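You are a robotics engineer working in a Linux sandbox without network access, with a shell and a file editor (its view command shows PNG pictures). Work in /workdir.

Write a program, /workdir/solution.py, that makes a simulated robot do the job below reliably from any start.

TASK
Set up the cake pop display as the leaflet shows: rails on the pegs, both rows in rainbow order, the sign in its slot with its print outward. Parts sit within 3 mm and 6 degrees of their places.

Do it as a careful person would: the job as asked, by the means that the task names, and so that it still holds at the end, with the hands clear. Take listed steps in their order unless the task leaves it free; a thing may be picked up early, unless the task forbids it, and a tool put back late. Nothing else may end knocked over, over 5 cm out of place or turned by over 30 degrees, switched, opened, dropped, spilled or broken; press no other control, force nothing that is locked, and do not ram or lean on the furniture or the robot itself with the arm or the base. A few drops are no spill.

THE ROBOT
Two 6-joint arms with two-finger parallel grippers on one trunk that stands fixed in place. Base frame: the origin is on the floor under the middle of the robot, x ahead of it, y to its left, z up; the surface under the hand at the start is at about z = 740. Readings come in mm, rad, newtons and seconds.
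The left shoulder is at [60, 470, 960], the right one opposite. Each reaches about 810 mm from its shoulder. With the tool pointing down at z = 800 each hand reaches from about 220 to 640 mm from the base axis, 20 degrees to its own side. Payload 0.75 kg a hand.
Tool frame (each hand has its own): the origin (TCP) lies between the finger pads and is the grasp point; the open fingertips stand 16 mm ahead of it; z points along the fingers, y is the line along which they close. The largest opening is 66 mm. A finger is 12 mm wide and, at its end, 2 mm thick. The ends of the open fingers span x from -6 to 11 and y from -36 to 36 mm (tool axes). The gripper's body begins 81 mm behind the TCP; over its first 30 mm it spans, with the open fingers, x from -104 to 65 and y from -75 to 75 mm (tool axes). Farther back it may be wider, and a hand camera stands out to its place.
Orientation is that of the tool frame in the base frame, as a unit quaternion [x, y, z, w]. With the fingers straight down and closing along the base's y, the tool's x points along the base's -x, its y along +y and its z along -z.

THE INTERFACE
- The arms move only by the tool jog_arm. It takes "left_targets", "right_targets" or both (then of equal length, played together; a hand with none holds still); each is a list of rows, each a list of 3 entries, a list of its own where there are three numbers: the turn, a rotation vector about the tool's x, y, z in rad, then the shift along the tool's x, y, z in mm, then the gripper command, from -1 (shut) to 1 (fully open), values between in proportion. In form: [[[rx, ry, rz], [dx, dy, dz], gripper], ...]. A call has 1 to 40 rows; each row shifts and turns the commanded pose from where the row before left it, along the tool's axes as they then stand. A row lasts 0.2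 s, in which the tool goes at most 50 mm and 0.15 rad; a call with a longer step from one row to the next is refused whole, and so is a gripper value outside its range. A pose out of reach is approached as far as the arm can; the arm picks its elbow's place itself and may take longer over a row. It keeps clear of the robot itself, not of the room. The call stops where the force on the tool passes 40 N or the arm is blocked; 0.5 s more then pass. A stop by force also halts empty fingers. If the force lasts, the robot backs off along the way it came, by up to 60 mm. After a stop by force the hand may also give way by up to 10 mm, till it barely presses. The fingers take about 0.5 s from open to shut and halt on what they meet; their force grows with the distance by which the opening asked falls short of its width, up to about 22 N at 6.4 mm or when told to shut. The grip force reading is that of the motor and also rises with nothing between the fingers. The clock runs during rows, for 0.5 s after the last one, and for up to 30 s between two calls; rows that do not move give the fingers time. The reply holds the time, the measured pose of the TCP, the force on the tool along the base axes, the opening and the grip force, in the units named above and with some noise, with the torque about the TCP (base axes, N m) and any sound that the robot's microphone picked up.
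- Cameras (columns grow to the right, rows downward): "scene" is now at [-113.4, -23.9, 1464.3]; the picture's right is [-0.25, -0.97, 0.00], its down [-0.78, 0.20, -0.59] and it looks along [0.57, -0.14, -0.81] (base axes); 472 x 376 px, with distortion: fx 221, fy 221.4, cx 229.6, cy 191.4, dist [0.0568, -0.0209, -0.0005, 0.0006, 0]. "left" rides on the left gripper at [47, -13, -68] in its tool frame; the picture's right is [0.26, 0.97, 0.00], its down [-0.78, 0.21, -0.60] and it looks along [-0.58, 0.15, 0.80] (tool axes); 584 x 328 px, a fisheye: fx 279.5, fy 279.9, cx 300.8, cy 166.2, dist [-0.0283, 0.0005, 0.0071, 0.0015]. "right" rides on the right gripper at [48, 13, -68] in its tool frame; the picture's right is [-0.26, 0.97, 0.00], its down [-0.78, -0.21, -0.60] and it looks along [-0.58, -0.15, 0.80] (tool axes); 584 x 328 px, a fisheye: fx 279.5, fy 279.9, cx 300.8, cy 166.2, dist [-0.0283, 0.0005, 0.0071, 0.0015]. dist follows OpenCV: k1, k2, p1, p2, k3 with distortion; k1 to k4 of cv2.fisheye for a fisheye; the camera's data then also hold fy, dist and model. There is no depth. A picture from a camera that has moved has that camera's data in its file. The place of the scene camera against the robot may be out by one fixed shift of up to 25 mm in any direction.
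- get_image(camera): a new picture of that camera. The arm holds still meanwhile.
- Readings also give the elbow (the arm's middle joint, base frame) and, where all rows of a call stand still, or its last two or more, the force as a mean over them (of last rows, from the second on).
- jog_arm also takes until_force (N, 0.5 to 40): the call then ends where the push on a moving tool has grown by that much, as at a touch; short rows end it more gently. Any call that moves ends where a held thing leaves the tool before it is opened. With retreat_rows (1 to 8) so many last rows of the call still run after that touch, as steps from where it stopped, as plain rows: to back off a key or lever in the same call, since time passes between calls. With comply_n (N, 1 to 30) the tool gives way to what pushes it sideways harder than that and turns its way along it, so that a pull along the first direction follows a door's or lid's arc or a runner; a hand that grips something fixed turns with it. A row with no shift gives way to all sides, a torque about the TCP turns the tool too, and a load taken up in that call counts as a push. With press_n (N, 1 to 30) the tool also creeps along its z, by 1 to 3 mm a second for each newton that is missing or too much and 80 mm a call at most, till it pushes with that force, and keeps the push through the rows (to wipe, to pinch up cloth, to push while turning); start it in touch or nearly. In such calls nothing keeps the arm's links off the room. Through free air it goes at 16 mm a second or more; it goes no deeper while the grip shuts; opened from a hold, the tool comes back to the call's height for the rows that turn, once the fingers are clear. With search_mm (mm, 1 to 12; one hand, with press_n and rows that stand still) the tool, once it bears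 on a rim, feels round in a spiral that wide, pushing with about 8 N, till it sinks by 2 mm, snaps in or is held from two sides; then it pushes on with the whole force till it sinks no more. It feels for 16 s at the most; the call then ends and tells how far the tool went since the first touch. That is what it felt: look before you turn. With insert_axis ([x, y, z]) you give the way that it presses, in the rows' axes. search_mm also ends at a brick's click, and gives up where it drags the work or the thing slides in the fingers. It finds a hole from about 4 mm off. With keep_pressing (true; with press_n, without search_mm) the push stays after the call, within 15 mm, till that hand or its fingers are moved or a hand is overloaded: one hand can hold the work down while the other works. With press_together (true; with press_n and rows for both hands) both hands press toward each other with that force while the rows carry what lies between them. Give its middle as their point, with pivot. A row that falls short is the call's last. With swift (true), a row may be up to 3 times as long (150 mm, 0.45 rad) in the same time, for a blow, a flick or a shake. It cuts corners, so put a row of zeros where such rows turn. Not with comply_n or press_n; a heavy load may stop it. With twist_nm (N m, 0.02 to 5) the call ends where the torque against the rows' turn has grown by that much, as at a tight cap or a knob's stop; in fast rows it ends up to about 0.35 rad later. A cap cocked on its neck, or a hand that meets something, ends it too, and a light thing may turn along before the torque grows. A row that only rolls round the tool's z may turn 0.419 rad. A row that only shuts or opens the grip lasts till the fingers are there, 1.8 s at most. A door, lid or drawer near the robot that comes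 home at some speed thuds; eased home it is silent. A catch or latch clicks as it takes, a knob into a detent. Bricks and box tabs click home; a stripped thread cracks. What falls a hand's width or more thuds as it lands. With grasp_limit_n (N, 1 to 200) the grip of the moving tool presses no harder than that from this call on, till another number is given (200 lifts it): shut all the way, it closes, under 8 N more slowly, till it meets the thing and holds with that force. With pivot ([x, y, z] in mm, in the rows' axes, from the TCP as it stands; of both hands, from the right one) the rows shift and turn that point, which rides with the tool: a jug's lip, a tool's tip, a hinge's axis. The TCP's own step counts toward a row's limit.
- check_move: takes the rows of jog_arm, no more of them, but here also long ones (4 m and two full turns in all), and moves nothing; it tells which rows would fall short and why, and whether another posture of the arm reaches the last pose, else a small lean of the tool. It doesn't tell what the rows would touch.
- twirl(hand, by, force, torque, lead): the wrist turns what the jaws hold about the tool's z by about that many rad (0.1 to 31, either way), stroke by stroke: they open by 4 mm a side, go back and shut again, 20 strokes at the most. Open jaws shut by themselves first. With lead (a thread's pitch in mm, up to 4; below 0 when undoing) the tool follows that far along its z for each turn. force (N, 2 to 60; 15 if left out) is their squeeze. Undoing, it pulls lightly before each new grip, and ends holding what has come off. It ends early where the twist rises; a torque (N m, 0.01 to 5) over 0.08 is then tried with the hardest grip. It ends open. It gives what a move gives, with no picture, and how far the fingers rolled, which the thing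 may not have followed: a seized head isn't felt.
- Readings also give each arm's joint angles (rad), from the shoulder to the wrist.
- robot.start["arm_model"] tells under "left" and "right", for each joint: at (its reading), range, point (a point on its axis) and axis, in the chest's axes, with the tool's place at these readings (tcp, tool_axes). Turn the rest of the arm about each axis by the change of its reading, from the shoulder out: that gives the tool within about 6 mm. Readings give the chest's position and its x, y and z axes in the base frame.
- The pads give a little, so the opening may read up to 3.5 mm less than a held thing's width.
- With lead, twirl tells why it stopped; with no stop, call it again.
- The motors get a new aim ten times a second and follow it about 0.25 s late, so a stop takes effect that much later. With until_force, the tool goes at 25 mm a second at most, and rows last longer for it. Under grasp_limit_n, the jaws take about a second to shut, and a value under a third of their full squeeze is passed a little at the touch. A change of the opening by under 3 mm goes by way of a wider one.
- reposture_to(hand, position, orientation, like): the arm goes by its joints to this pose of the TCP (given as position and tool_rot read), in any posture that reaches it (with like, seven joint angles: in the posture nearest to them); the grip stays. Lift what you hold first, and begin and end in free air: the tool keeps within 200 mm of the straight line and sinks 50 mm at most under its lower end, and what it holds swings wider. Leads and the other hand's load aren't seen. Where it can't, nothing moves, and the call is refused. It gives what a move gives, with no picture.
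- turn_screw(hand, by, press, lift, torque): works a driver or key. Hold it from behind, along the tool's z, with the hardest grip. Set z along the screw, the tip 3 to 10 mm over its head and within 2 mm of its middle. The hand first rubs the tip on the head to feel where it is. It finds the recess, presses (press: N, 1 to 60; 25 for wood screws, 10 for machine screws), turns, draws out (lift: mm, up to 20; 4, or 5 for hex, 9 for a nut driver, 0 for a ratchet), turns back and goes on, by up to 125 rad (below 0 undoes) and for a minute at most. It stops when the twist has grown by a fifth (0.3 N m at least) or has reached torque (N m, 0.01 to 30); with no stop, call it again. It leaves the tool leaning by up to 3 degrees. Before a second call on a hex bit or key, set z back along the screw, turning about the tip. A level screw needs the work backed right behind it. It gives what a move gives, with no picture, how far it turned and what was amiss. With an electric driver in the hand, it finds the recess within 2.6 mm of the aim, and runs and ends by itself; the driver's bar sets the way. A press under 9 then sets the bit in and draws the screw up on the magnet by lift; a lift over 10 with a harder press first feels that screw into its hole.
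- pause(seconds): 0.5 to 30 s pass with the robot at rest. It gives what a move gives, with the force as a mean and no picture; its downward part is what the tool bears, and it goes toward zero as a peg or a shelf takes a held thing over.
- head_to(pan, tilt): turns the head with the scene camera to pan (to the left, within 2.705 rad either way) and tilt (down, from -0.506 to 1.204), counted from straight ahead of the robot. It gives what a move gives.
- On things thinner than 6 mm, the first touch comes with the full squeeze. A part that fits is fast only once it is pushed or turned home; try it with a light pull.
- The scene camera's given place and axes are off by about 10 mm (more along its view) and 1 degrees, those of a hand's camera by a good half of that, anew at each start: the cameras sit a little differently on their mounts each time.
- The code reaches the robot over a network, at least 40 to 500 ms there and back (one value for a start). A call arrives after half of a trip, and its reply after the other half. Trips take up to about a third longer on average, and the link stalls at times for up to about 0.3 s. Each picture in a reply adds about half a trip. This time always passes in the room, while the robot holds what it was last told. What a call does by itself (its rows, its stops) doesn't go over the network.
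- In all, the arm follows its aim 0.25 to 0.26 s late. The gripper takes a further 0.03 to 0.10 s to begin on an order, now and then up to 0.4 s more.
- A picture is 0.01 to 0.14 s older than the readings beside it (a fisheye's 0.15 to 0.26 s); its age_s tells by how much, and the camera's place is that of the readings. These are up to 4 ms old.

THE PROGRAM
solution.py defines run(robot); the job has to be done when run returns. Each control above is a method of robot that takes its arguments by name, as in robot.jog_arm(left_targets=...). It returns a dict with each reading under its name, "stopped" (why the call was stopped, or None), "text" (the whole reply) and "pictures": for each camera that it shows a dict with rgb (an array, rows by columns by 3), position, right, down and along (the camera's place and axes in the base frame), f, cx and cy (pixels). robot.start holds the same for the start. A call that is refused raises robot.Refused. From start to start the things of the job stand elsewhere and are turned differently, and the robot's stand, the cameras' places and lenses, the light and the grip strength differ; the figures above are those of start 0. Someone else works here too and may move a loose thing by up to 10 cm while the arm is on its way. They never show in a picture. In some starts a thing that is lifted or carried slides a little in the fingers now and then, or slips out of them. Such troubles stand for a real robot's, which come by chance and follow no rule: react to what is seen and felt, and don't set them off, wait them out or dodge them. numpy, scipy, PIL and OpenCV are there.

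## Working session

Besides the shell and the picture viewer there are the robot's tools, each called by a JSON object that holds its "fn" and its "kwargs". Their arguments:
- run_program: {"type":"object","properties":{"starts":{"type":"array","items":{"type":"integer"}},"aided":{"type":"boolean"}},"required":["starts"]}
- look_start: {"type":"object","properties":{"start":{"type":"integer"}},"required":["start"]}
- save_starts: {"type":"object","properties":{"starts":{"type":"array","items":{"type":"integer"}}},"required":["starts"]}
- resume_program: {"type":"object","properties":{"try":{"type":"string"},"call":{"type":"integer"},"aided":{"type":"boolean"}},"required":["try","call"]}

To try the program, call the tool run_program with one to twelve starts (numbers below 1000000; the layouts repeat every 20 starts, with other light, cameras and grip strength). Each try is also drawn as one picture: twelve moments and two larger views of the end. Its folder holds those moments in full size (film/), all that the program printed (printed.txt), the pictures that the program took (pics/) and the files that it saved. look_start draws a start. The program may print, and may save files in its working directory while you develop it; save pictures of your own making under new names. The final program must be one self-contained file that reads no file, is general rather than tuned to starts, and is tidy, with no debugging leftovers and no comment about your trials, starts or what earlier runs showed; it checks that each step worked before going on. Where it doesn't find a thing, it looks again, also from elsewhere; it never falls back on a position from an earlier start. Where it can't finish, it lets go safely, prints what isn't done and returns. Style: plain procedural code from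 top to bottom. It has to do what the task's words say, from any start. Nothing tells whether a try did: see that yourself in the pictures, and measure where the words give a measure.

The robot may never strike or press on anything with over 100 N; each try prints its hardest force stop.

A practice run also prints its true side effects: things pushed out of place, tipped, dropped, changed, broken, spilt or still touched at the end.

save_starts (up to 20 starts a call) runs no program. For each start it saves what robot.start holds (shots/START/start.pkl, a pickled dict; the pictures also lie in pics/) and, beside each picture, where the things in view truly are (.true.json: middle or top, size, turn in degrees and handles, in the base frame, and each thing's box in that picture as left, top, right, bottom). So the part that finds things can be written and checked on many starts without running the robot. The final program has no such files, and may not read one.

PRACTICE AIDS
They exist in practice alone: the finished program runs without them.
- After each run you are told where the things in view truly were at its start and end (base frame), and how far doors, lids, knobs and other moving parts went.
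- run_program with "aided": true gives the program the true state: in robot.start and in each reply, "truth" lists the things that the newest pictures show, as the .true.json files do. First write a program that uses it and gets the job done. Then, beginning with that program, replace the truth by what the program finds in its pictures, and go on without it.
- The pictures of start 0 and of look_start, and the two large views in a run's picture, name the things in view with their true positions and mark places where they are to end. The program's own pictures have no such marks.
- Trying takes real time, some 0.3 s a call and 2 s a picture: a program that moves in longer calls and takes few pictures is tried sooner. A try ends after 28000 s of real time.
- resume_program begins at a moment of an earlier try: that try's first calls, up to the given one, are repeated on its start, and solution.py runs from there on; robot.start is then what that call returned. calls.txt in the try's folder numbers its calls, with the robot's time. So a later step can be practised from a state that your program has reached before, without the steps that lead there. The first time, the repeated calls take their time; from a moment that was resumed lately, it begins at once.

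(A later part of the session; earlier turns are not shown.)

```bash
cd /workdir; cat src/f_plan.py src/g_move.py
```

```text
# ---------------------------------------------------------------- planning

LOWEST = np.array([-2.5, -1.0, 0.3, -2.3, 0.2, -2.8])
HIGHEST = np.array([2.5, 1.39, 2.6, 2.3, 2.15, 2.8])
DOWN = spin(1, np.pi)
STAND_OFF = 42
PAD = (3, 0, 10)

# For each kind of part: the openings to take it and to let it go, the least gap round the hand, its width,
# the squeeze, the height from which its place is checked, how deep it sits, how far it goes in at first,
# its pose in its seat when it is let go, the points that must fit and its equivalent turns.
# The sign is let go early and leaning back, which keeps the gripper's body off the front row.
HANDLING = {
    "rail": {"take": (54, 44, 37, 32), "leave": 42, "gap": -5, "width": 28, "force": 200,
             "over": 55, "depth": 16, "bite": 7.5, "release": pose((0, 0, 1)),
             "keys": [(0, PEG_Y, 0), (0, -PEG_Y, 0)], "turns": np.radians([0, 180])},
    "pop": {"take": (52, 42), "leave": 40, "gap": 0.5, "width": 28, "force": 8,
            "over": 80, "depth": 19.5, "bite": 7.5, "release": pose((0, 0, 1.5)),
            "keys": [(0, 0, 0)], "turns": np.radians(np.arange(0, 360, 10))},
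    "sign": {"take": (34, 18), "leave": 12, "gap": -12, "width": 6, "force": 200,
             "over": 35, "depth": 10, "bite": 4, "release": pose((0, 0, 6), (0, -0.11, 0)),
             "keys": [(0, 55, 0), (0, -55, 0)], "turns": np.zeros(1)},
}


def other_hand(hand):
    return HANDS[hand == HANDS[0]]


def held_by(hand):
    return [name for name in THINGS if FRAMES[name]["parent"] == hand]


def grips_for(name):
    """Poses of the tool in a part's frame from which it can hold the part and see it."""
    if kind_of(name) == "pop":
        return np.array([pose((0, 0, BALL_HEIGHT)) @ DOWN @ spin(0, side) @ spin(1, -0.14) @ pose((-3, 0, -6))
                         for side in np.radians([0, 12, -12, 22, -22, 31, -31, 39, -39])])
    if kind_of(name) == "rail":
        return np.array([pose((0, 0, z)) @ spin(2, np.pi / 2) @ DOWN @ spin(1, -lean) @ pose((-3, 0, -12))
                         for z in (11, 19) for lean in np.radians(np.arange(5, 61, 5))])
    return np.array([pose((0, y, 37.5)) @ spin(2, turn) @ DOWN @ spin(1, -lean) @ pose((-3, 0, -12))
                     for y in (0, 42, -42) for turn in (np.pi / 2, -np.pi / 2) for lean in np.radians([0, 4, 8, 13, 18])])


def hand_spheres(hand, opening):
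    """Spheres (x, y, z, radius) in the tool's frame that stand for the gripper."""
    slices = [(14, 1, 2.5, (0, 6)), (6, 3, 3.5, (-2, 3, 7)), (-3, 5.5, 4.5, (-4, 2, 8)), (-13, 8, 6, (-6, 1, 8)),
              (-25, 11, 8, (-9, 0, 9)), (-40, 15, 11, (-14, 2, 17)), (-60, 16, 13, (-16, 2, 20))]
    spheres = [(x, side * (opening / 2 + y), z, r) for z, y, r, xs in slices for x in xs for side in (1, -1)]
    spheres += [(x, y, -89, 16) for x in (-14, 14) for y in range(-63, 64, 18)]
    spheres += [(x, y, -103, 24) for x in (-50, -82) for y in (-13, 13)]
    spheres += [(55, -13 if hand == "left" else 13, -79, 14), (40, 0, -108, 20), (0, 0, -145, 45), (0, 0, -200, 50)]
    return np.array(spheres, float)


def load_spheres(name):
    """The same for a part in the hand."""
    if kind_of(name) == "pop":
        spheres = [(0, 0, z, 4) for z in range(2, 75, 9)] + [(0, 0, BALL_HEIGHT, BALL_RADIUS)]
    elif kind_of(name) == "rail":
        spheres = [(0, y, 12.5, 16) for y in range(-144, 145, 16)]
    else:
        spheres = [(0, y, z, 7) for y in range(-50, 51, 10) for z in (5, 37)]
    spheres = np.array(spheres, float)
    return np.c_[carry(FRAMES[name]["local"], spheres[:, :3]), spheres[:, 3]]


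def clearances(hand, tools, spheres, ignored):
    """For each tool pose, the gap between the spheres and each solid of the room."""
    points = np.einsum("nij,mj->nmi", tools[:, :3, :3], spheres[:, :3]) + tools[:, None, :3, 3]
    over_board = carry(inv(where("board")), points)
    gaps = [215 + 0.27 * over_board[..., 2] - over_board[..., 0], over_board[..., 2]]  # the leaflet, the table
    for name in THINGS[1:] + [other_hand(hand), other_hand(hand) + " arm"]:
        if name in ignored:
            continue
        P, shape = carry(inv(where(name)), points), FRAMES[name]["shape"]
        for corners, _ in shape.get("boxes", ()):
            gaps.append(np.linalg.norm(P - np.clip(P, corners.min(0), corners.max(0)), axis=2))
        for a, b, r, _ in shape.get("rods", ()):
            axis = np.subtract(b, a)
            along = np.clip((P - a) @ axis / (axis @ axis + 1e-9), 0, 1)
            gaps.append(np.linalg.norm(P - a - along[..., None] * axis, axis=2) - r)
    return (np.array(gaps) - spheres[:, 3]).min(2).T


def strain(hand, q):
    """A cost for nearing the joints' limits; infinite beyond them."""
    q = q - ARMS[hand]["errors"][0]
    margin = np.minimum(q - LOWEST, HIGHEST - q) / (0.3, 0.15, 0.45, 0.5, 0.25, 0.5)
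    cost = 3 * np.square(np.maximum(1 - margin, 0)).sum(-1) + 0.03 * np.square(q[..., 5])
    return np.where(margin.min(-1) < 0, np.inf, cost)


def crowding(gap):
    return 3 * np.square(np.maximum(1 - gap / 14, 0))


def grip_costs(hand, name, at, grips, opening):
    """The cost of holding a part at a pose, by grip and by equivalent turn."""
    handling = HANDLING[kind_of(name)]
    tools = at @ spin(2, handling["turns"]) @ grips[:, None]
    ways = np.array([tools, tools @ pose((0, 0, -STAND_OFF)), shifted(tools, (0, 0, handling["depth"] + 15))])
    costs = strain(hand, joints_for(hand, ways)).max(0)
    able = np.isfinite(costs)
    if able.any():
        near = np.vstack([tools[able], tools[able] @ pose((0, 0, -18))])
        gaps = clearances(hand, near, hand_spheres(hand, opening), [name, other_hand(hand), other_hand(hand) + " arm"])
        gaps = np.minimum(*np.split(gaps, 2))
        costs[able] += np.where(gaps.min(1) < handling["gap"], np.inf, crowding(gaps).sum(1))
    return costs


def plan_grip(name, goal):
    """The hand, its pose on the part and its opening that suit both the part's place and its goal, or None."""
    handling, grips = HANDLING[kind_of(name)], grips_for(name)
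    awkward = 2 * grips[:, 2, 2] + abs(grips @ np.r_[PAD, 1]) @ (0, 0.04, 0.2, 0)
    best = (np.inf, None)
    for hand in HANDS:
        leaving = grip_costs(hand, name, goal @ handling["release"], grips, handling["leave"]).min(1) + awkward
        for opening in handling["take"]:
            costs = grip_costs(hand, name, where(name), grips, opening) + leaving[:, None]
            costs += crowding((opening - handling["width"]) / 2)
            grip, turn = np.unravel_index(costs.argmin(), costs.shape)
            if costs.min() < best[0]:
                best = (costs.min(), (hand, spin(2, handling["turns"][turn]) @ grips[grip], opening))
                STATE["plan"] = (hand, grip, turn, opening, round(costs.min() - awkward.min(), 1))  #DEV
    return best[1]


def shift_joints(hand, q, point, shift):
    """Joint angles that shift a point of the tool (in its frame) while the wrist stays as it is."""
    q, goal = q.copy(), carry(links(hand, q)[5], point) + shift
    for _ in range(4):
        at = carry(links(hand, q)[5], point)
        q[:3] += np.linalg.solve(joint_effects(hand, q, at)[1][:3].T, goal - at)
        q[2] = max(q[2], LOWEST[2] - 0.1)
    return q


def let_down(hand, q, point, height):
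    """Joint angles that take a point of the tool to a height by the shoulder alone."""
    q = q.copy()
    for _ in range(2):
        at = carry(links(hand, q)[5], point)
        q[1] += (height - at[2]) / joint_effects(hand, q, at)[1][1, 2]
    return q


def plan_travel(hand, goal):
    """A clear way to some joint angles: up, across and down, no higher than it has to be."""
    start, held = true_joints(hand), held_by(hand)
    spheres = np.vstack([hand_spheres(hand, max(ARMS[hand]["opening"], ARMS[hand]["gap"]))]
                        + [load_spheres(name) for name in held])
    point = FRAMES[held[0]]["local"][:3, 3] if held else np.zeros(3)
    rises = (0, 35, 70, 110, 150, 200, 260)
    ups, downs = ([shift_joints(hand, q, point, (0, 0, rise)) for rise in rises] for q in (start, goal))
    best = (-np.inf, None)
    for i, j in sorted(itertools.product(range(len(rises)), repeat=2), key=lambda ij: sum(ij) + 0.1 * max(ij)):
        path = np.array(ups[:i + 1] + downs[j::-1])
        fine = np.vstack([np.linspace(a, b, int(abs(b - a).max() / 0.06) + 3) for a, b in zip(path, path[1:])])
        tools = links(hand, fine)[5]
        gaps = clearances(hand, tools, spheres, held)
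        needed = [gaps[end] - 3 + 0.15 * np.linalg.norm(tools[:, :3, 3] - tools[end, :3, 3], axis=1, keepdims=True)
                  for end in (0, -1)]
        spare = (gaps - np.minimum(np.minimum(*needed), 20)).min()
        if spare > best[0] + 1 or spare >= 0:
            best = (spare, path[1:])
            STATE["travel"] = (rises[i], rises[j], round(spare))  #DEV
        if spare >= 0:
            break
    if best[0] < -14:
        raise RuntimeError(f"no clear way for the {hand} hand")
    return best[1]


def plan_lookout(hand, goal):
    """Joint angles from which a free hand's camera watches the other hand set a part down."""
    side = 1 if hand == "left" else -1
    target = carry(goal, (0, 0, 10))
    tools = []
    for distance, bearing, slope in itertools.product((230, 260, 300, 350), (0.2, 0.4, 0.6), (0.75, 0.62)):
        facing = pose(target) @ spin(2, -side * bearing) @ spin(1, slope)
        tools.append(facing @ pose((-distance, 0, 0)) @ spin(1, np.pi / 2 + 0.3) @ pose((-47, 0, 68)))
    tools = np.array(tools)
    q = joints_for(hand, tools)
    able = np.isfinite(strain(hand, q)) & (clearances(hand, tools, hand_spheres(hand, 66), []).min(1) > 30)
    return q[able.argmax()] if able.any() else None


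# ---------------------------------------------------------------- moving

SAG = np.array([0, 0.014, 0, 0, 0.001, 0])
STILL = np.array([0.0007, 0.0015, 0.002, 0.002, 0.002, 0.002])


def send(robot, hand, aims, **options):
    """Sends joint aims, one a row."""
    arm = ARMS[hand]
    for first in range(0, len(aims), 40):
        part = np.vstack([arm["aim"], aims[first:first + 40]])
        tools = links(hand, part)[5]
        rows = [[turn_of(step).tolist(), step[:3, 3].tolist(), arm["opening"] / 33 - 1]
                for step in inv(tools[:-1]) @ tools[1:]]
        reply = robot.jog_arm(**{hand + "_targets": rows}, **options)
        arm["aim"] = part[-1]
        take_readings(reply)
        if reply["stopped"]:
            arm["aim"] = arm["q"] + lead_for(hand, arm["q"], np.zeros(6))
            raise RuntimeError(f"the {hand} arm stopped: {reply['stopped']}")


def paced(hand, aims, pace):
    """Cuts a line of joint aims into rows that start and end gently."""
    tools = links(hand, aims)[5]
    steps = inv(tools[:-1]) @ tools[1:]
    sizes = np.maximum(np.linalg.norm(steps[:, :3, 3], axis=1) / 47,
                       Rotation.from_matrix(steps[:, :3, :3]).magnitude() / 0.14)
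    along = np.r_[0, np.cumsum(sizes + 1e-9)]
    for count in itertools.count(1):
        k = np.arange(count)
        rows = np.minimum(np.minimum(0.45 * (k + 1), 0.08 * 2.2 ** np.minimum(k[::-1], 5)), pace)
        if rows.sum() >= along[-1]:
            break
    marks = np.cumsum(rows) * along[-1] / rows.sum()
    return np.column_stack([np.interp(marks, along, column) for column in aims.T])


def lead_for(hand, q, way):
    """How far the aim has to lead joints that go this way. The shoulder's load grows with the reach."""
    lead = way * ARMS[hand]["friction"] - SAG
    lead[1] += (0.01 * way[1] - 0.026) * (reach_to(hand, links(hand, q)[5]) / 600 - 1)
    return lead


def drive(robot, hand, path, pace=1.0, in_air=True):
    """Follows true joint angles. What is missed in free air corrects the next aims."""
    arm = ARMS[hand]
    path = np.vstack([arm["q"], path - arm["errors"].sum(0)])
    aims = [arm["aim"]]
    for a, b in zip(path, path[1:]):
        way = np.sign(b - a) * (abs(b - a) > STILL)
        aims += list(np.linspace(a + lead_for(hand, a, way), b + lead_for(hand, b, way), 16))
    send(robot, hand, paced(hand, np.array(aims), pace))
    note("drive", hand, path[0], path[-1], arm["q"], arm["aim"], way, in_air, SAG, arm["friction"])  #DEV
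    if in_air:
        miss = np.clip(arm["q"] - path[-1], -0.03, 0.03)
        arm["aim"] = arm["aim"] + 0.35 * miss
        arm["friction"] = np.clip(arm["friction"] - 0.06 * way * miss, 0.6 * FRICTION, 2 * FRICTION)


def glide(robot, hand, goal, pace=0.4, in_air=True):
    """A short straight move of the tool."""
    start = where(hand)
    step = inv(start) @ goal
    path = joints_for(hand, np.array([start @ pose(part * step[:3, 3], part * turn_of(step)) for part in (0.5, 1)]))
    if path[:, 2].min() - ARMS[hand]["errors"][0, 2] < 0.15:
        raise RuntimeError(f"out of the {hand} hand's reach")
    drive(robot, hand, path, pace, in_air)


def nudge(robot, hand, point, shift, in_air=True):
    """A fine shift of a point on the tool. The wrist, whose joints stick and jump, is left alone."""
    drive(robot, hand, shift_joints(hand, true_joints(hand), point, shift), 0.4, in_air)


def travel(robot, hand, goal):
    if abs(goal - true_joints(hand)).max() > 0.06:
        drive(robot, hand, plan_travel(hand, goal))


def set_opening(robot, hand, opening, **options):
    ARMS[hand]["opening"] = opening
    send(robot, hand, np.array([ARMS[hand]["aim"]] * 2), **options)


def park(robot, hand):
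    """Takes a hand to its side of the board, from where its camera sees the whole job."""
    side = 1 if hand == "left" else -1
    if not held_by(hand):
        ARMS[hand]["opening"] = 66
    goal = np.array([-0.85 * side, -0.35, 1.9, 0, 1.25, 0]) + ARMS[hand]["errors"].sum(0)
    if THINGS:
        travel(robot, hand, goal)
    else:
        drive(robot, hand, goal)
```

```bash
cd /workdir; cat src/h_job.py
```

```text
# ---------------------------------------------------------------- looking

CREEP = (0.0002, 0.0002, 0.0007, 0.12, 0.12, 0.02)
SWAY = (0.006, 0.006, 0, 0, 0, 0.02)
SEEN = 0.45


def picture(robot, camera):
    pic = dict(robot.get_image(camera=camera)["pictures"][camera], camera=camera)
    if camera == "scene":
        FRAMES["scene"]["local"] = camera_pose(pic)
    return pic


def unsettle(name, turn, shift):
    """Allows for a part having moved: in the fingers about the grip, else on what it stands on."""
    frame = FRAMES[name]
    if frame["parent"] in HANDS:
        tool = inv(frame["local"])
        about_grip = np.zeros((6, 6))
        about_grip[:3, :3] = about_grip[3:, 3:] = tool[:3, :3]
        about_grip[3:, :3] = np.cross(carry(tool, (3, 0, 8)), tool[:3, :3].T).T
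        flat = 1 if kind_of(name) == "pop" else 0.35
        about_grip *= (flat * turn, turn, flat * turn, shift, shift / 2, shift)
        STATE["cov"][frame["terms"], frame["terms"]] += about_grip @ about_grip.T
    elif kind_of(name) == "pop":
        loosen(name, (turn / 2, turn / 2, 0, 0, 0, shift / 2))
    else:
        loosen(name, (0, 0, turn / 2, shift, shift, 0))


def look(robot, camera, *wanted):
    """Corrects the model with a new picture, in which the wanted things have to be found."""
    pic = picture(robot, camera)
    for name in THINGS:
        if FRAMES[name]["parent"] in HANDS:
            unsettle(name, 0.008, 0.3)
        else:
            loosen(name, SWAY if kind_of(name) == "pop" else CREEP)
    memory = remember()
    snapshot(camera, wanted)  #DEV
    shares = align(pic, THINGS, screens_for(camera))
    missing = [name for name in wanted if shares[name] < SEEN]
    if missing:
        note("missing", camera, {name: round(shares[name], 2) for name in wanted})  #DEV
        restore(memory)
        doubtful = [name for name in THINGS if set(lineage(name)) & set(missing)]
        align(pic, [name for name in THINGS if name not in doubtful], screens_for(camera) + doubtful)
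        for name in missing:
            unsettle(name, 0.08, 6)
        align(pic, doubtful, screens_for(camera))
        shares = align(pic, THINGS, screens_for(camera))
        missing = [name for name in wanted if shares[name] < SEEN + 0.1 * (name in missing)]
    note("look", camera, {name: round(shares[name], 2) for name in wanted}, shares)  #DEV
    if missing:
        restore(memory)
        raise RuntimeError(f"{', '.join(missing)} not seen where expected")
    return pic


def align_all(pics):
    return [align(pic, THINGS, screens_for(pic["camera"])) for pic in pics]


def first_survey(robot):
    for hand in HANDS:
        park(robot, hand)
    for pan, tilt in ((-0.05, 0.92), (0.15, 0.8), (-0.25, 1.0), (0.0, 1.1)):
        robot.head_to(pan=pan, tilt=tilt)
        memory = remember()
        pics = [picture(robot, camera) for camera in CAMERAS]
        snapshot("right", ())  #DEV
        if find_everything(pics[0]):
            align_all(pics[1:])
            if sort_pops(pics):
                align_all(pics[1:])
                return True
        restore(memory)
    return False


def survey(robot):
    """With both arms out of the way, finds again whatever has been moved."""
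    for hand in HANDS:
        park(robot, hand)
    pic = picture(robot, "scene")
    snapshot("scene", ())  #DEV
    on_board = [name for name in LOOSE if FRAMES[name]["parent"] == "board"]
    memory = remember()
    shares = align(pic, THINGS, screens_for("scene"))
    moved = [name for name in on_board if shares[name] < SEEN]
    note("survey", moved, {name: round(shares[name], 2) for name in on_board})  #DEV
    restore(memory)
    for name in moved:
        find(pic, name, 128, 128, 0.6, [other for other in on_board if other not in moved])
    align(pic, THINGS, screens_for("scene"))
    for hand in HANDS:
        look(robot, hand)


# ---------------------------------------------------------------- taking and placing

HOVER = 5


def close_in(robot, hand, name, grip, within):
    """Takes the open fingers to a pose on a part and corrects them till a picture shows them there."""
    glide(robot, hand, where(name) @ grip)
    seen = False
    for attempt in range(14):
        miss = carry(where(name) @ grip, PAD) - carry(where(hand), PAD)
        note("grip miss", miss.round(1))  #DEV
        if np.linalg.norm(miss @ where(hand)[:3, :3] / within) > 1 + 0.1 * attempt:
            nudge(robot, hand, PAD, miss)
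            seen = False
        elif seen:
            return
        else:
            look(robot, hand, name)
            seen = True
    raise RuntimeError(f"the fingers don't get round {name}")


def pick(robot, name, hand, grip, opening):
    handling = HANDLING[kind_of(name)]
    park(robot, other_hand(hand))
    ARMS[hand]["opening"] = opening
    travel(robot, hand, joints_for(hand, where(name) @ grip @ pose((0, 0, -STAND_OFF))))
    if kind_of(name) == "pop":
        loosen(name, IN_HOLE)
    look(robot, hand, name)
    if opening - handling["width"] < 20:
        close_in(robot, hand, name, grip @ pose((0, 0, -26)), (4, (opening - handling["width"]) / 7, 4))
    else:
        glide(robot, hand, where(name) @ grip @ pose((0, 0, -26)))
    close_in(robot, hand, name, grip, (2, 2, 2))
    before = inv(where(hand)) @ where(name)
    set_opening(robot, hand, 0, grasp_limit_n=handling["force"])
    note("gap", ARMS[hand]["gap"])  #DEV
    if not holds(hand, name):
        set_opening(robot, hand, opening)
        withdraw(robot, hand)
        raise RuntimeError(f"{name} is not in the fingers")
    set_frame(name, hand, shifted(before, (0, -carry(before @ grip, PAD)[1], 0)))
    unsettle(name, 0.04, 1.5)
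    glide(robot, hand, shifted(where(hand), (0, 0, handling["depth"] + 15)), in_air=False)


def holds(hand, name):
    return -4.5 < ARMS[hand]["gap"] - HANDLING[kind_of(name)]["width"] < 4


def withdraw(robot, hand):
    nudge(robot, hand, PAD, -STAND_OFF * where(hand)[:3, 2])


def misses(name, goal, at=None):
    """How far the points of a part that must fit are from their goals."""
    keys = HANDLING[kind_of(name)]["keys"]
    return carry(goal, keys) - carry(where(name) if at is None else at, keys)


def watch(robot, name, holder, cameras):
    """Looks at a held part over its seat. Gives whether the end that has to go in could be made out."""
    if not holds(FRAMES[name]["parent"], name):
        raise RuntimeError(f"{name} has slipped out")
    pic = look(robot, cameras[0], name, "stand")
    for camera in cameras[1:]:
        look(robot, camera)
    return kind_of(name) != "pop" or find_tip(pic, name, where(holder)[2, 3] + WOOD_TOP)


def seek_tip(robot, name, holder, cameras):
    """Watches a held part, and moves a pop across the rail till its stick's end shows against the wood."""
    for across in (0, -13, 26):
        if across:
            note("seek", across)  #DEV
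            nudge(robot, FRAMES[name]["parent"], FRAMES[name]["local"][:3, 3], (across, 0, 3))
        if watch(robot, name, holder, cameras):
            return
    raise RuntimeError(f"the stick of {name} can't be made out")


def line_up(robot, name, holder, mouth, cameras):
    """Brings a held part to rest where the shoulder alone will let it down into the mouth of its seat."""
    frame, hand = FRAMES[name], FRAMES[name]["parent"]
    seen = watch(robot, name, holder, cameras)
    for attempt in range(30):
        goal, foot, slack = where(holder) @ mouth, frame["local"][:3, 3], 1 + 0.04 * attempt
        q = let_down(hand, true_joints(hand), foot, goal[2, 3])
        landing, height = links(hand, q)[5] @ frame["local"], where(name)[2, 3] - goal[2, 3]
        miss = misses(name, goal, landing)
        skew, lean = miss - miss.mean(0), np.linalg.norm(goal[:3, 2] - landing[:3, 2])
        note("line", attempt, np.r_[miss.mean(0)[:2], height].round(1), skew[0].round(1), round(lean, 3))  #DEV
        if lean > 0.03 * slack or (abs(skew) > np.array((0.6, 0.6, 1.2)) * slack).any():
            q = joints_for(hand, goal @ inv(frame["local"]))
        elif np.linalg.norm(miss.mean(0)) > 0.65 * slack or abs(height - HOVER) > 2.5:
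            q = shift_joints(hand, q, foot, miss.mean(0))
        elif seen:
            return
        else:
            seek_tip(robot, name, holder, cameras)
            seen = True
            continue
        if q[2] - ARMS[hand]["errors"][0, 2] < 0.15:
            break
        drive(robot, hand, let_down(hand, q, foot, goal[2, 3] + HOVER), 0.4)
        seen = False
    raise RuntimeError(f"{name} could not be lined up")


def goes_in(robot, name, holder, mouth, cameras):
    """Lets a lined-up part down a little. Gives whether it went in; if not, it is lifted again."""
    hand, handling = FRAMES[name]["parent"], HANDLING[kind_of(name)]
    foot, level = FRAMES[name]["local"][:3, 3], (where(holder) @ mouth)[2, 3]
    drive(robot, hand, let_down(hand, true_joints(hand), foot, level - handling["bite"]), 0.3, in_air=False)
    unsettle(name, 0.02, 1)
    seen = watch(robot, name, holder, cameras)
    miss = misses(name, where(holder) @ mouth)
    note("bite", miss.round(1), seen)  #DEV
    if name != "sign":
        if seen and miss[:, 2].min() > 3.2 and abs(miss[:, :2]).max() < 3:
            return True
    elif miss[:, 2].min() > -3 and abs(miss[:, :2]).max() < 2:
        set_opening(robot, hand, handling["leave"])
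        loosen(name, (0.02, 0.06, 0, 0.5, 0.5, 4))
        look(robot, cameras[0], name)
        note("slid", misses(name, where(holder) @ mouth).round(1))  #DEV
        if misses(name, where(holder) @ mouth)[:, 2].mean() > 4:
            return True
        set_opening(robot, hand, 0)
        loosen(name, (0.02, 0.06, 0.02, 1, 0.5, 1))
    drive(robot, hand, let_down(hand, true_joints(hand), foot, level + HOVER + 2), 0.4, in_air=False)
    unsettle(name, 0.02, 1)
    return False


def carry_over(robot, name, holder, mouth):
    """Takes a held part over its seat, which is checked from higher up. Gives the cameras that watch it."""
    frame, hand = FRAMES[name], FRAMES[name]["parent"]
    near, cameras = shifted(mouth, (0, 0, 13)), [hand]
    q = joints_for(hand, where(holder) @ near @ inv(frame["local"]))
    travel(robot, hand, shift_joints(hand, q, frame["local"][:3, 3], (0, 0, HANDLING[kind_of(name)]["over"])))
    unsettle(name, 0.04 * (kind_of(name) != "pop"), 1.5)
    if kind_of(name) != "pop":
        cameras.insert(0, other_hand(hand))
        lookout = plan_lookout(cameras[0], where(holder) @ mouth)
        if lookout is not None:
            ARMS[cameras[0]]["opening"] = 16
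            travel(robot, cameras[0], lookout)
    look(robot, cameras[0], name, "stand")
    travel(robot, hand, joints_for(hand, where(holder) @ near @ inv(frame["local"])))
    unsettle(name, 0.02 * (kind_of(name) != "pop"), 1)
    return cameras


def place(robot, name, holder, seat):
    frame, handling = FRAMES[name], HANDLING[kind_of(name)]
    hand, release = frame["parent"], seat @ handling["release"]
    mouth = shifted(release, (0, 0, handling["depth"] - handling["release"][2, 3]))
    costs = grip_costs(hand, name, where(holder) @ release, inv(frame["local"])[None], handling["leave"])[0]
    if not np.isfinite(costs.min()):
        raise RuntimeError(f"the place of {name} is out of reach")
    set_frame(name, hand, frame["local"] @ spin(2, -handling["turns"][costs.argmin()]))
    cameras = carry_over(robot, name, holder, mouth)
    for _ in range(7):
        line_up(robot, name, holder, mouth, cameras)
        if goes_in(robot, name, holder, mouth, cameras):
            break
    else:
        raise RuntimeError(f"{name} does not go in")
    if name != "sign":
        grasped = carry(inv(frame["local"]), PAD)
        nudge(robot, hand, PAD, carry(where(holder) @ release, grasped) - carry(where(name), grasped), in_air=False)
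        set_opening(robot, hand, handling["leave"])
    set_frame(name, holder, seat, IN_HOLE if kind_of(name) == "pop" else IN_SLOT)
    loosen(name, (0.02 * (name == "sign"), 0, 0, 0, 0, 3))
    withdraw(robot, hand)
    look(robot, cameras[0], name)
    note("seated", misses(name, where(holder) @ seat).round(1), turn_of(frame["local"]).round(3))  #DEV


# ---------------------------------------------------------------- the job


def in_place(name, holder, seat):
    return FRAMES[name]["parent"] == holder and np.linalg.norm(misses(name, where(holder) @ seat), axis=1).max() < 8


def rail_of(row):
    return next((name for name in ("rail 1", "rail 2") if in_place(name, "stand", pose(RAIL_SEATS[row]))), None)


def nearest_hand(name):
    return min(HANDS, key=lambda hand: reach_to(hand, where(name)))


def open_moves():
    """The moves that are left of the first unfinished step, the most urgent first: part, holder and seat."""
    for row in ("front", "back"):
        if not rail_of(row):
            spare = [name for name in ("rail 1", "rail 2") if name not in map(rail_of, RAIL_SEATS)]
            spare.sort(key=lambda name: (FRAMES[name]["parent"] == "board", where(name)[0, 3]))
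            return [(name, "stand", pose(RAIL_SEATS[row])) for name in spare]
    spare = [name for name in THINGS if kind_of(name) == "pop"]
    for row in ("back", "front"):
        rail, moves = rail_of(row), []
        for colour, seat in zip(RAINBOW, hole_seats(rail)):
            goal = where(rail) @ seat
            name = min((name for name in spare if colour in name),
                       key=lambda name: (not in_place(name, rail, seat), kind_of(FRAMES[name]["parent"]) == "block",
                                         reach_to(nearest_hand(name), goal)))
            spare.remove(name)
            if not in_place(name, rail, seat):
                hand = nearest_hand(name)
                rank = (kind_of(FRAMES[name]["parent"]) == "block", hand != STATE.get("busy"), -reach_to(hand, goal))
                moves.append((rank, (name, rail, seat)))
        if moves:
            return [move for _, move in sorted(moves, key=lambda ranked: ranked[0])]
    return [] if in_place("sign", "stand", pose(SIGN_SEAT)) else [("sign", "stand", pose(SIGN_SEAT))]


def free_holes():
    """The rails' empty holes, first those that both hands reach best."""
    holes = [(rail, seat) for rail in map(rail_of, RAIL_SEATS) for seat in hole_seats(rail)
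             if not any(in_place(name, rail, seat) for name in THINGS if kind_of(name) == "pop")]
    return sorted(holes, key=lambda hole: max(reach_to(hand, where(hole[0]) @ hole[1]) for hand in HANDS))


def next_move(robot):
    """Takes a part to its seat, or a pop that no one hand gets there to a hole half way."""
    moves = open_moves()
    for name, holder, seat in moves:
        if FRAMES[name]["parent"] in HANDS:
            place(robot, name, holder, seat)
            return
    for name, *goal in moves:
        for holder, seat in [goal] + (free_holes() if kind_of(name) == "pop" else []):
            plan = plan_grip(name, where(holder) @ seat)
            if plan:
                STATE["busy"] = plan[0]
                note("bring", name, holder, seat[:3, 3], STATE["plan"])  #DEV
                pick(robot, name, *plan)
                place(robot, name, holder, seat)
                return
    raise RuntimeError(f"no hand can bring {moves[0][0]} to its place")


def back_off(robot):
    """Lifts what the hands hold straight out of whatever it is in."""
    for hand in HANDS:
        for name in held_by(hand):
            nudge(robot, hand, FRAMES[name]["local"][:3, 3], (0, 0, 12), in_air=False)
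            glide(robot, hand, shifted(where(hand), (0, 0, 20)), in_air=False)


def run(robot):
    new_model(robot.start)
    if not first_survey(robot):
        print("Not done: the parts were not found.")
        return
    for attempt in range(7):
        try:
            if attempt:
                back_off(robot)
                survey(robot)
            while open_moves():
                next_move(robot)
            survey(robot)
            if not open_moves():
                return
        except RuntimeError as trouble:
            print("Looking again:", trouble)
            note("trouble", str(trouble))  #DEV
```

```bash
cd /workdir; cat src/d_see.py src/e_find.py
```

```text
# ---------------------------------------------------------------- seeing

TONES = np.array([[0.22, 0.22, 0.22], [1, -1, 0], [0.5, 0.5, -1]], np.float32)
UNTRACKED = 999


def solids(names, view):
    """The boxes, rods and holes of the named things, in the camera's frame. Sticks only hide things."""
    boxes, rods, spots = [], [], []
    for owner, name in enumerate(names):
        T = inv(view) @ where(name)
        shape = FRAMES[name]["shape"]
        boxes += [(carry(T, corners), colours, owner) for corners, colours in shape.get("boxes", ())]
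        rods += [(carry(T, a), carry(T, b), r, colour, owner if r > STICK_RADIUS else UNTRACKED)
                 for a, b, r, colour in shape.get("rods", ())]
        spots += [(carry(T, centre), T[:3, :3], r, owner) for centre, r in shape.get("spots", ())]
    return boxes, rods, spots


def cast(scene, rays):
    """Depth, colour and owner of what each ray from the camera meets first."""
    boxes, rods, spots = scene
    depth = np.full(len(rays), 5000.0)
    colour = np.tile(np.array(TABLE, float), (len(rays), 1))
    who = np.full(len(rays), -1)
    for corners, (top, side), owner in boxes:
        quads = corners[FACES]
        normals = np.cross(quads[:, 3] - quads[:, 0], quads[:, 2] - quads[:, 1])
        normals *= np.sign(((quads.mean(1) - corners.mean(0)) * normals).sum(1))[:, None]
        slope = normals @ rays.T + 1e-9
        reach = (normals * quads.mean(1)).sum(1)[:, None] / slope
        enter = np.where(slope < 0, reach, 0).max(0)
        hit = (enter < np.where(slope > 0, reach, 1e9).min(0)) & (enter < depth) & (enter > 0)
        depth[hit], who[hit] = enter[hit], owner
        colour[hit] = np.where((reach[5, hit] == enter[hit])[:, None], top, side)
    for centre, axes, r, owner in spots:
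        reach = (centre @ axes[:, 2]) / (rays @ axes[:, 2] + 1e-9)
        inside = reach * (reach - 2 * (rays @ centre)) + centre @ centre < r * r
        colour[inside & (who == owner)] = DARK
    for a, b, r, tint, owner in rods:
        axis = b - a
        ra, rb = rays @ a, rays @ axis
        s = np.clip((ra * rb - a @ axis) / (axis @ axis - rb * rb + 1e-9), 0, 1)
        along = ra + s * rb
        inside = r * r - (a @ a + s * (2 * a @ axis + s * (axis @ axis)) - along * along)
        reach = along - np.sqrt(np.maximum(inside, 0))
        hit = (inside > 0) & (reach < depth) & (reach > 0)
        depth[hit], colour[hit], who[hit] = reach[hit], tint, owner
    return depth, colour, who


def contours(scene):
    """Points on all edges and outlines, each with the step to its neighbour and its owner."""
    boxes, rods, spots = scene
    lines = [(c[i], c[j], owner) for c, _, owner in boxes for i, j in EDGES]
    rings = [(centre, axes[:, 0] * r, axes[:, 1] * r, owner) for centre, axes, r, owner in spots
             if np.linalg.norm(centre) < 200 * r and unit(centre) @ axes[:, 2] < -0.38]
    for a, b, r, _, owner in rods:
        if owner == UNTRACKED or np.linalg.norm(a) > 150 * r:
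            continue
        is_ball = np.array_equal(a, b)
        side = unit(np.cross(a, (0, 1, 0) if is_ball else b - a)) * r
        if not is_ball:
            lines += [(a + side, b + side, owner), (a - side, b - side, owner)]
        for centre in (a,) if is_ball else (a, b):
            shrink = max(1 - r * r / (centre @ centre), 0.01)
            across = side * shrink ** 0.5
            rings.append((centre * shrink, across, np.cross(unit(centre), across), owner))
    points, steps, owners = [np.zeros((0, 3))], [np.zeros((0, 3))], []
    for a, b, owner in lines:
        n = int(np.linalg.norm(b - a) * 0.4973) + 1
        points.append(a + np.outer((np.arange(n) + 0.5) / n, b - a))
        steps.append(np.tile((b - a) / n, (n, 1)))
        owners += [owner] * n
    for centre, u, v, owner in rings:
        n = 12 if u @ u < 40 else 40
        angle = np.arange(n) * 2 * np.pi / n
        points.append(centre + np.outer(np.cos(angle), u) + np.outer(np.sin(angle), v))
        steps.append(5 * unit(np.outer(-np.sin(angle), u) + np.outer(np.cos(angle), v)))
        owners += [owner] * n
    return np.vstack(points), np.vstack(steps), np.array(owners, int)


def in_picture(pic, uv, margin):
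    rows, cols = pic["rgb"].shape[:2]
    inside = np.all((uv > margin) & (uv < np.array([cols, rows]) - 1 - margin), -1)
    if pic["model"] == "fisheye":
        inside &= np.hypot(uv[..., 0] - pic["cx"], uv[..., 1] - pic["cy"]) < 1.04 * pic["f"] - margin
    return inside


def expected_edges(pic, view, names, screens):
    """The visible edge points of the named things, and the change of colour across each."""
    P, steps, owner = contours(solids(names, view))
    uv = project(pic, P)
    tangent = (project(pic, P + 0.1 * steps) - uv) * 10
    spacing = 6 if pic["model"] == "fisheye" else 2.5
    keep = in_picture(pic, uv, 3) & (P[:, 2] > 10)
    keep &= np.arange(len(P)) * 0.618034 % 1 < np.linalg.norm(tangent, axis=1) / spacing
    P, uv, owner, tangent = P[keep], uv[keep], owner[keep], unit(tangent[keep])
    normal = tangent[:, ::-1] * (1, -1)
    flow = np.stack([project(pic, P + 0.1 * e) - uv for e in np.eye(3)], -1) * 10
    aside = np.einsum("nij,nj->ni", np.linalg.pinv(flow), normal)
    rays = unit(np.vstack([P, P + aside, P - aside]))
    depth, colour, who = (np.split(v, 3) for v in cast(solids(names + screens, view), rays))
    step = (colour[1] - colour[2]) @ TONES.T
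    keep = (depth[0] > np.linalg.norm(P, axis=1) - 3) & (np.linalg.norm(step, axis=1) > 15)
    keep &= ((who[1] == owner) | (who[2] == owner)) & (np.maximum(who[1], who[2]) < len(names))
    edges = {"P": P, "uv": uv, "owner": owner, "normal": normal, "flow": flow,
             "step": step / (np.square(step).sum(1, keepdims=True) + 1e-9)}
    return {key: value[keep] for key, value in edges.items()}


def pixel_jacobian(edges, camera, names):
    """How each edge point moves in the picture with each error term."""
    J = np.zeros((len(edges["P"]), 2, len(STATE["cov"])))
    to_camera = inv(where(camera))
    chains = [set(lineage(name)) for name in names]
    mount = set(lineage(camera))
    for link in mount.union(*chains):
        sign = np.array([(link in chain) - (link in mount) for chain in chains])[edges["owner"]]
        rows = np.nonzero(sign)[0]
        T = to_camera @ where(link)
        flow = edges["flow"][rows] * sign[rows, None, None]
        lever = (edges["P"][rows] - T[:3, 3])[:, None]
        part = np.concatenate([np.cross(lever, flow) @ T[:3, :3], flow @ T[:3, :3]], -1)
        if link in ARMS:
            J[rows, :, ARMS[link]["terms"]] = part @ error_jacobian(link)
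        else:
            J[rows, :, FRAMES[link]["terms"]] = part
    return J


def sample(image, uv):
    uv = uv.astype(np.float32)
    return cv2.remap(image, uv[..., 0], uv[..., 1], cv2.INTER_LINEAR, borderMode=cv2.BORDER_REPLICATE)


def search(tones, edges, J):
    """Coarse alignment: tries many likely errors and narrows down on those that fit best."""
    some = slice(None, None, len(J) // 350 + 1)
    uv, normal, step = (edges[key][some] for key in ("uv", "normal", "step"))
    values, vectors = np.linalg.eigh(STATE["cov"])
    root = vectors * np.sqrt(np.maximum(values, 0))
    moves = J[some].reshape(-1, len(root)) @ root
    modes = np.linalg.eigh(moves.T @ moves)[1][:, -9:]
    moves = (moves @ modes).T
    rng = np.random.default_rng(0)
    best, spread = np.zeros((1, 9)), np.ones(9)
    size = np.sqrt(np.square(moves).sum(1) / len(uv)) + 1e-6
    for blur in (12, 8, 8, 5, 5, 3, 3, 2):
        if blur > max(0.8 * np.linalg.norm(size), 3):
            continue
        tries = np.vstack([best, best[rng.integers(len(best), size=500)] + rng.normal(size=(500, 9)) * spread])
        at = uv + (tries @ moves).reshape(len(tries), -1, 2)
        soft = cv2.GaussianBlur(tones, (0, 0), 0.55 * blur)
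        match = np.einsum("tnc,nc->tn", sample(soft, at + blur * normal) - sample(soft, at - blur * normal), step)
        score = np.clip(match, -0.3, 0.8).mean(1) - 0.002 * np.square(tries).sum(1)
        best = tries[np.argsort(-score)[:25]]
        spread = np.minimum(0.4 * blur / size, 0.5)
    return root @ modes @ best[:3].mean(0)


def refine(tones, edges, J, moved, widths):
    """Fine alignment on the nearest edges of the right colours. Gives change, covariance and hits."""
    offsets = np.arange(-12, 12.1, 0.5)
    normal = edges["normal"][:, None]
    at = edges["uv"][:, None] + offsets[:, None] * normal
    strip = sum(sample(tones, at + k * normal[..., ::-1] * (1, -1)) for k in (-1, 0, 1)) / 3
    level = np.einsum("noc,nc->no", strip, edges["step"])
    slope = level[:, 4:] - level[:, :-4]
    before, mid, after = slope[:, :-2], slope[:, 1:-1], slope[:, 2:]
    strength = np.where((mid > before) & (mid >= after) & (mid > 0.12), np.minimum(mid, 0.6), 0)
    place = offsets[3:-3] + 0.25 * np.clip((after - before) / (abs(2 * mid - before - after) + 1e-9), -1, 1)
    H = np.einsum("ni,nik->nk", edges["normal"], J)
    used = H.any(0)
    H, spread, rows = H[:, used], STATE["cov"][:, used], np.arange(len(H))
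    change = np.zeros_like(moved)
    for width in widths:
        guess = H @ change[used]
        pick = (strength / (1 + np.square((place - guess[:, None]) / (1.5 * width)))).argmax(1)
        found = place[rows, pick]
        weighted = H.T * (strength[rows, pick] / (1 + np.square((found - guess) / width)) ** 2)
        information = weighted @ H
        system = np.eye(len(information)) + information @ spread[used]
        change = spread @ np.linalg.solve(system, weighted @ (found + H @ moved[used])) - moved
    cov = STATE["cov"] - spread @ np.linalg.solve(system, information) @ spread.T
    near = 1.1 + 0.35 * np.linalg.norm(edges["flow"][:, 0], axis=1)
    return change, (cov + cov.T) / 2, (strength[rows, pick] > 0) & (abs(found - H @ change[used]) < near)


def agreement(edges, hits, view, names):
    """For each thing with all that it bears, the share of the edges that were found, along its worse axis."""
    across = np.einsum("ni,nij->nj", edges["normal"], edges["flow"]) @ view[:3, :3].T
    shares = {}
    for name in names:
        own = np.array([name in lineage(other) for other in names])[edges["owner"]]
        weights = np.square(unit(across[own] @ where(name)[:3, :2]))
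        shares[name] = ((hits[own] @ weights + 1.5) / (weights.sum(0) + 3)).min()
    return shares


def tones_of(pic, blur):
    return cv2.GaussianBlur(pic["rgb"].astype(np.float32), (0, 0), blur) @ TONES.T


def align(pic, names, screens):
    """Corrects the model with a picture. Gives the agreement of each named thing with it."""
    camera = pic["camera"] + " lens"
    tones = tones_of(pic, 0.7)
    moved = np.zeros(len(STATE["cov"]))
    searched = False
    for turn in range(4):
        edges = expected_edges(pic, where(camera), names, screens)
        if len(edges["P"]) < 12:
            return dict.fromkeys(names, 0.5)
        J = pixel_jacobian(edges, camera, names)
        flat = J.reshape(-1, len(moved))
        doubt = np.sqrt(((flat @ STATE["cov"]) * flat).reshape(len(J), -1).sum(1))
        if turn == 0 and np.percentile(doubt, 70) > 3:
            change, searched = search(tones, edges, J), True
        else:
            widths = (5, 3.5, 2.5, 1.7, 1.2) if turn == searched else (2, 1.3, 1, 1)
            change, cov, hits = refine(tones, edges, J, moved, widths)
        correct(change)
        moved += change
        if turn > searched and abs(J @ change).max() < 2:
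            break
    STATE["cov"] = cov
    STATE["shown"] = (edges["uv"] + J @ change, hits, edges, J, change, moved)  #DEV
    return agreement(edges, hits, where(camera), names)


def find_tip(pic, name, level):
    """Turns a held pop about its ball to where its pale stick ends over the wood. Gives whether that is plain."""
    ball = where(name) @ pose((0, 0, BALL_HEIGHT))
    length = np.clip(ball[2, 3] - level, 60, BALL_HEIGHT) - STICK_RADIUS
    ball = inv(where(pic["camera"] + " lens")) @ ball
    rgb = cv2.GaussianBlur(pic["rgb"].astype(np.float32), (0, 0), 0.8) + 1
    around = sample(rgb, project(pic, carry(ball, grid(14, 14, 1) - (0, 0, length)))[None])[0]
    pale = (rgb[..., 2] - np.percentile(around[:, 2] / around[:, 0], 30) * rgb[..., 0]) / np.median(around[:, 0])
    angles = np.linspace(-1, 1, 5)[:, None, None]
    best = np.array([0, 0, -length])
    for half, step, cap in ((24, 0.75, 0.12), (1.2, 0.15, 1)):
        ends = best + grid(half, half, step)
        axis = unit(ends) @ ball[:3, :3].T
        line = ball[:3, 3] + axis * (length - np.arange(0, 33, 4))[:, None, None]
        side = unit(np.cross(line[0], axis))
        rim = np.cos(angles) * np.cross(side, unit(line[0])) + np.sin(angles) * side
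        inside, left, right, within, beyond = (sample(pale, project(pic, points)) for points in (
            line, line + 3.2 * side, line - 3.2 * side, line[0] + 1.1 * rim, line[0] + 3 * rim))
        shaft = np.clip(inside - np.maximum(left, right), 0, cap)[:5].mean(0)
        tip = np.clip(within - beyond, -cap, cap)
        score = shaft + tip.mean(0) + tip.min(0) + np.minimum(inside, 0.1).mean(0) - 0.002 * np.linalg.norm(ends[:, :2], axis=1)
        k = score.argmax()
        best = ends[k]
    STATE["tip"] = (shaft[k], 0, inside[2:, k].min(), tip[:, k].min(), best, project(pic, line[0, k] + 2.07 * rim[:, k]))  #DEV
    if shaft[k] < 0.04 or tip[:, k].min() < 0.035 or inside[2:, k].min() < 0.03:
        return False
    turn = pose((0, 0, BALL_HEIGHT), np.cross((0, 0, -1), unit(best))) @ pose((0, 0, -BALL_HEIGHT))
    FRAMES[name]["local"] = FRAMES[name]["local"] @ turn
    return True


# ---------------------------------------------------------------- finding things

LOOSE = ("stand", "rail 1", "rail 2", "block 1", "block 2", "rest")
FOUND = (0.001, 0.001, 0.025, 4, 4, 0.3)
IN_HOLE = (0.03, 0.03, 0, 0, 0, 0.7)
IN_SLOT = (0.005, 0.04, 0.01, 0.7, 1, 0.7)


def screens_for(camera):
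    return list(HANDS) + [hand + " arm" for hand in HANDS if hand != camera]


def grid(half_x, half_y, step):
    x, y = np.mgrid[-half_x:half_x + 0.1:step, -half_y:half_y + 0.1:step]
    return np.stack([x, y, 0 * x], -1).reshape(-1, 3)


def sweep(pic, name, shifts, turns, blur_mm):
    """Tries a thing at many shifts and turns in its plane, leaves it at the best and gives that score."""
    view, frame = where(pic["camera"] + " lens"), FRAMES[name]
    around, to_camera = frame["local"], inv(view) @ where(name)
    blur = max(blur_mm * pic["f"] / np.linalg.norm(to_camera[:3, 3]), 1.0)
    tones = tones_of(pic, 0.6 * blur)
    family = [other for other in THINGS if name in lineage(other) and (name != "board" or other == name)]
    moves = (shifts @ to_camera[:3, :3].T).astype(np.float32)[:, None]
    best = (-1.0, around)
    for turn in turns:
        frame["local"] = around @ spin(2, turn)
        edges = expected_edges(pic, view, family + ["board"] * (name != "board"), [])
        own = np.nonzero(edges["owner"] < len(family))[0]
        own = own[::len(own) // 110 + 1]
        if len(own) < 8:
            continue
        at = project(pic, edges["P"][own].astype(np.float32) + moves)
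        aside = blur * edges["normal"][own]
        match = np.einsum("tnc,nc->tn", sample(tones, at + aside) - sample(tones, at - aside), edges["step"][own])
        balance = np.square(edges["normal"][own])
        score = np.clip(match, -0.3, 0.6) @ (balance / (balance.sum(0) + 2)).mean(1)
        if score.max() > best[0]:
            best = (score.max(), around @ pose(shifts[score.argmax()]) @ spin(2, turn))
    frame["local"] = best[1]
    return best[0]


def half_size(name):
    return FRAMES[name]["shape"]["boxes"][0][0].max(0)[:2]


def free_shifts(name, shifts, others):
    """Those shifts of a thing that don't put it on one of the others."""
    for other in others:
        apart = abs(carry(inv(where(other)) @ where(name), shifts)[:, :2])
        shifts = shifts[(apart > half_size(other) + half_size(name) - 12).any(1)]
    return shifts


def find(pic, name, half_x, half_y, half_turn, others):
    """Searches a picture for a thing, round the place that it has in the model."""
    shifts = free_shifts(name, grid(half_x, half_y, 8), others)
    sweep(pic, name, shifts, np.arange(-half_turn, half_turn + 0.01, 0.06), 8)
    score = sweep(pic, name, grid(9, 9, 1.5), np.arange(-0.04, 0.05, 0.02), 5)
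    loosen(name, FOUND)
    return score


def ball_colour(pic, centre):
    """The most vivid colour round a point of the room, as a unit vector; zero where it can't be seen."""
    view = where(pic["camera"] + " lens")
    P = carry(inv(view), centre)
    hidden = cast(solids(screens_for(pic["camera"]), view), unit(P)[None])[0][0] < np.linalg.norm(P)
    if hidden or not in_picture(pic, project(pic, P), 4):
        return np.zeros(3)
    soft = cv2.GaussianBlur(pic["rgb"], (0, 0), 3 * pic["f"] / np.linalg.norm(P))
    colours = unit(sample(soft, project(pic, P + grid(6, 6, 2))[None])[0])
    return unit(np.median(colours[np.argsort(colours.sum(1))[:30]], axis=0))


def sort_pops(pics):
    """Tells the twelve pops in the blocks apart by colour. Gives whether all were plain to see."""
    holes = [(block, seat) for block in ("block 1", "block 2") for seat in hole_seats(block)]
    seen = unit([sum(ball_colour(pic, carry(where(block) @ seat, (0, 0, BALL_HEIGHT))) for pic in pics)
                 for block, seat in holes])
    pops = [(colour, number) for colour in RAINBOW for number in (1, 2)]
    misfit = np.array([np.linalg.norm(seen - unit(RAINBOW[colour]), axis=1) for colour, _ in pops])
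    rows, chosen = linear_sum_assignment(misfit ** 2)
    STATE["likeness"] = (misfit[rows, chosen].max(), misfit, chosen, seen[chosen])  #DEV
    if misfit[rows, chosen].max() > 0.3:
        return False
    for (colour, number), hole in zip(pops, chosen):
        THINGS.append(f"pop {colour} {number}")
        set_frame(THINGS[-1], *holes[hole], IN_HOLE, pop_shape(colour))
    return True


def find_everything(pic):
    """Builds the model of the table from one picture. Gives whether all parts were found."""
    THINGS[:] = ["board"]
    set_frame("board", None, pose((420, 0, BOARD_HEIGHT)), (0.002, 0.002, 0.02, 25, 25, 1.5))
    scores = [find(pic, "board", 128, 168, 0.24, [])]
    doubt = STATE["cov"]
    for _ in range(2):
        align(pic, THINGS, screens_for(pic["camera"]))
        STATE["cov"] = doubt
    for name in LOOSE:
        others = THINGS[1:]
        THINGS.append(name)
        set_frame(name, "board", np.eye(4))
        if name == "rest":
            THINGS.append("sign")
            set_frame("sign", "rest", pose((0, 0, HOLE_FLOOR)), IN_SLOT)
        scores.append(find(pic, name, 168, 352, 0.12, others))
    STATE["scores"] = scores  #DEV
    shares = align(pic, THINGS, screens_for(pic["camera"]))
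    STATE["shares"] = shares  #DEV
    return min(shares[name] for name in LOOSE) > 0.35


def add_cameras(start):
    """Sets up the cameras' mounts; those of the hands are measured against the fingers."""
    set_frame("scene", None, camera_pose(start["pictures"]["scene"]))
    set_frame("scene lens", "scene", np.eye(4), (0.02, 0.02, 0.02, 16, 16, 28))
    for hand in HANDS:
        pic = dict(start["pictures"][hand], camera=hand)
        set_frame(hand + " lens", hand, inv(where(hand)) @ camera_pose(pic), (0.012, 0.012, 0.012, 4, 4, 9))
        set_frame("tips", hand, np.eye(4), shape=fingers(ARMS[hand]["gap"], FINGER_END))
        set_frame("roots", hand, np.eye(4), shape=fingers(ARMS[hand]["gap"], FINGER_ROOT))
        align(pic, ["tips"], ["roots"])


def new_model(start):
    for store in (FRAMES, THINGS, ARMS, STATE):
        store.clear()
    STATE["cov"] = np.zeros((0, 0))
    for hand in HANDS:
        add_arm(hand, start)
    take_readings(start)
    add_cameras(start)
```

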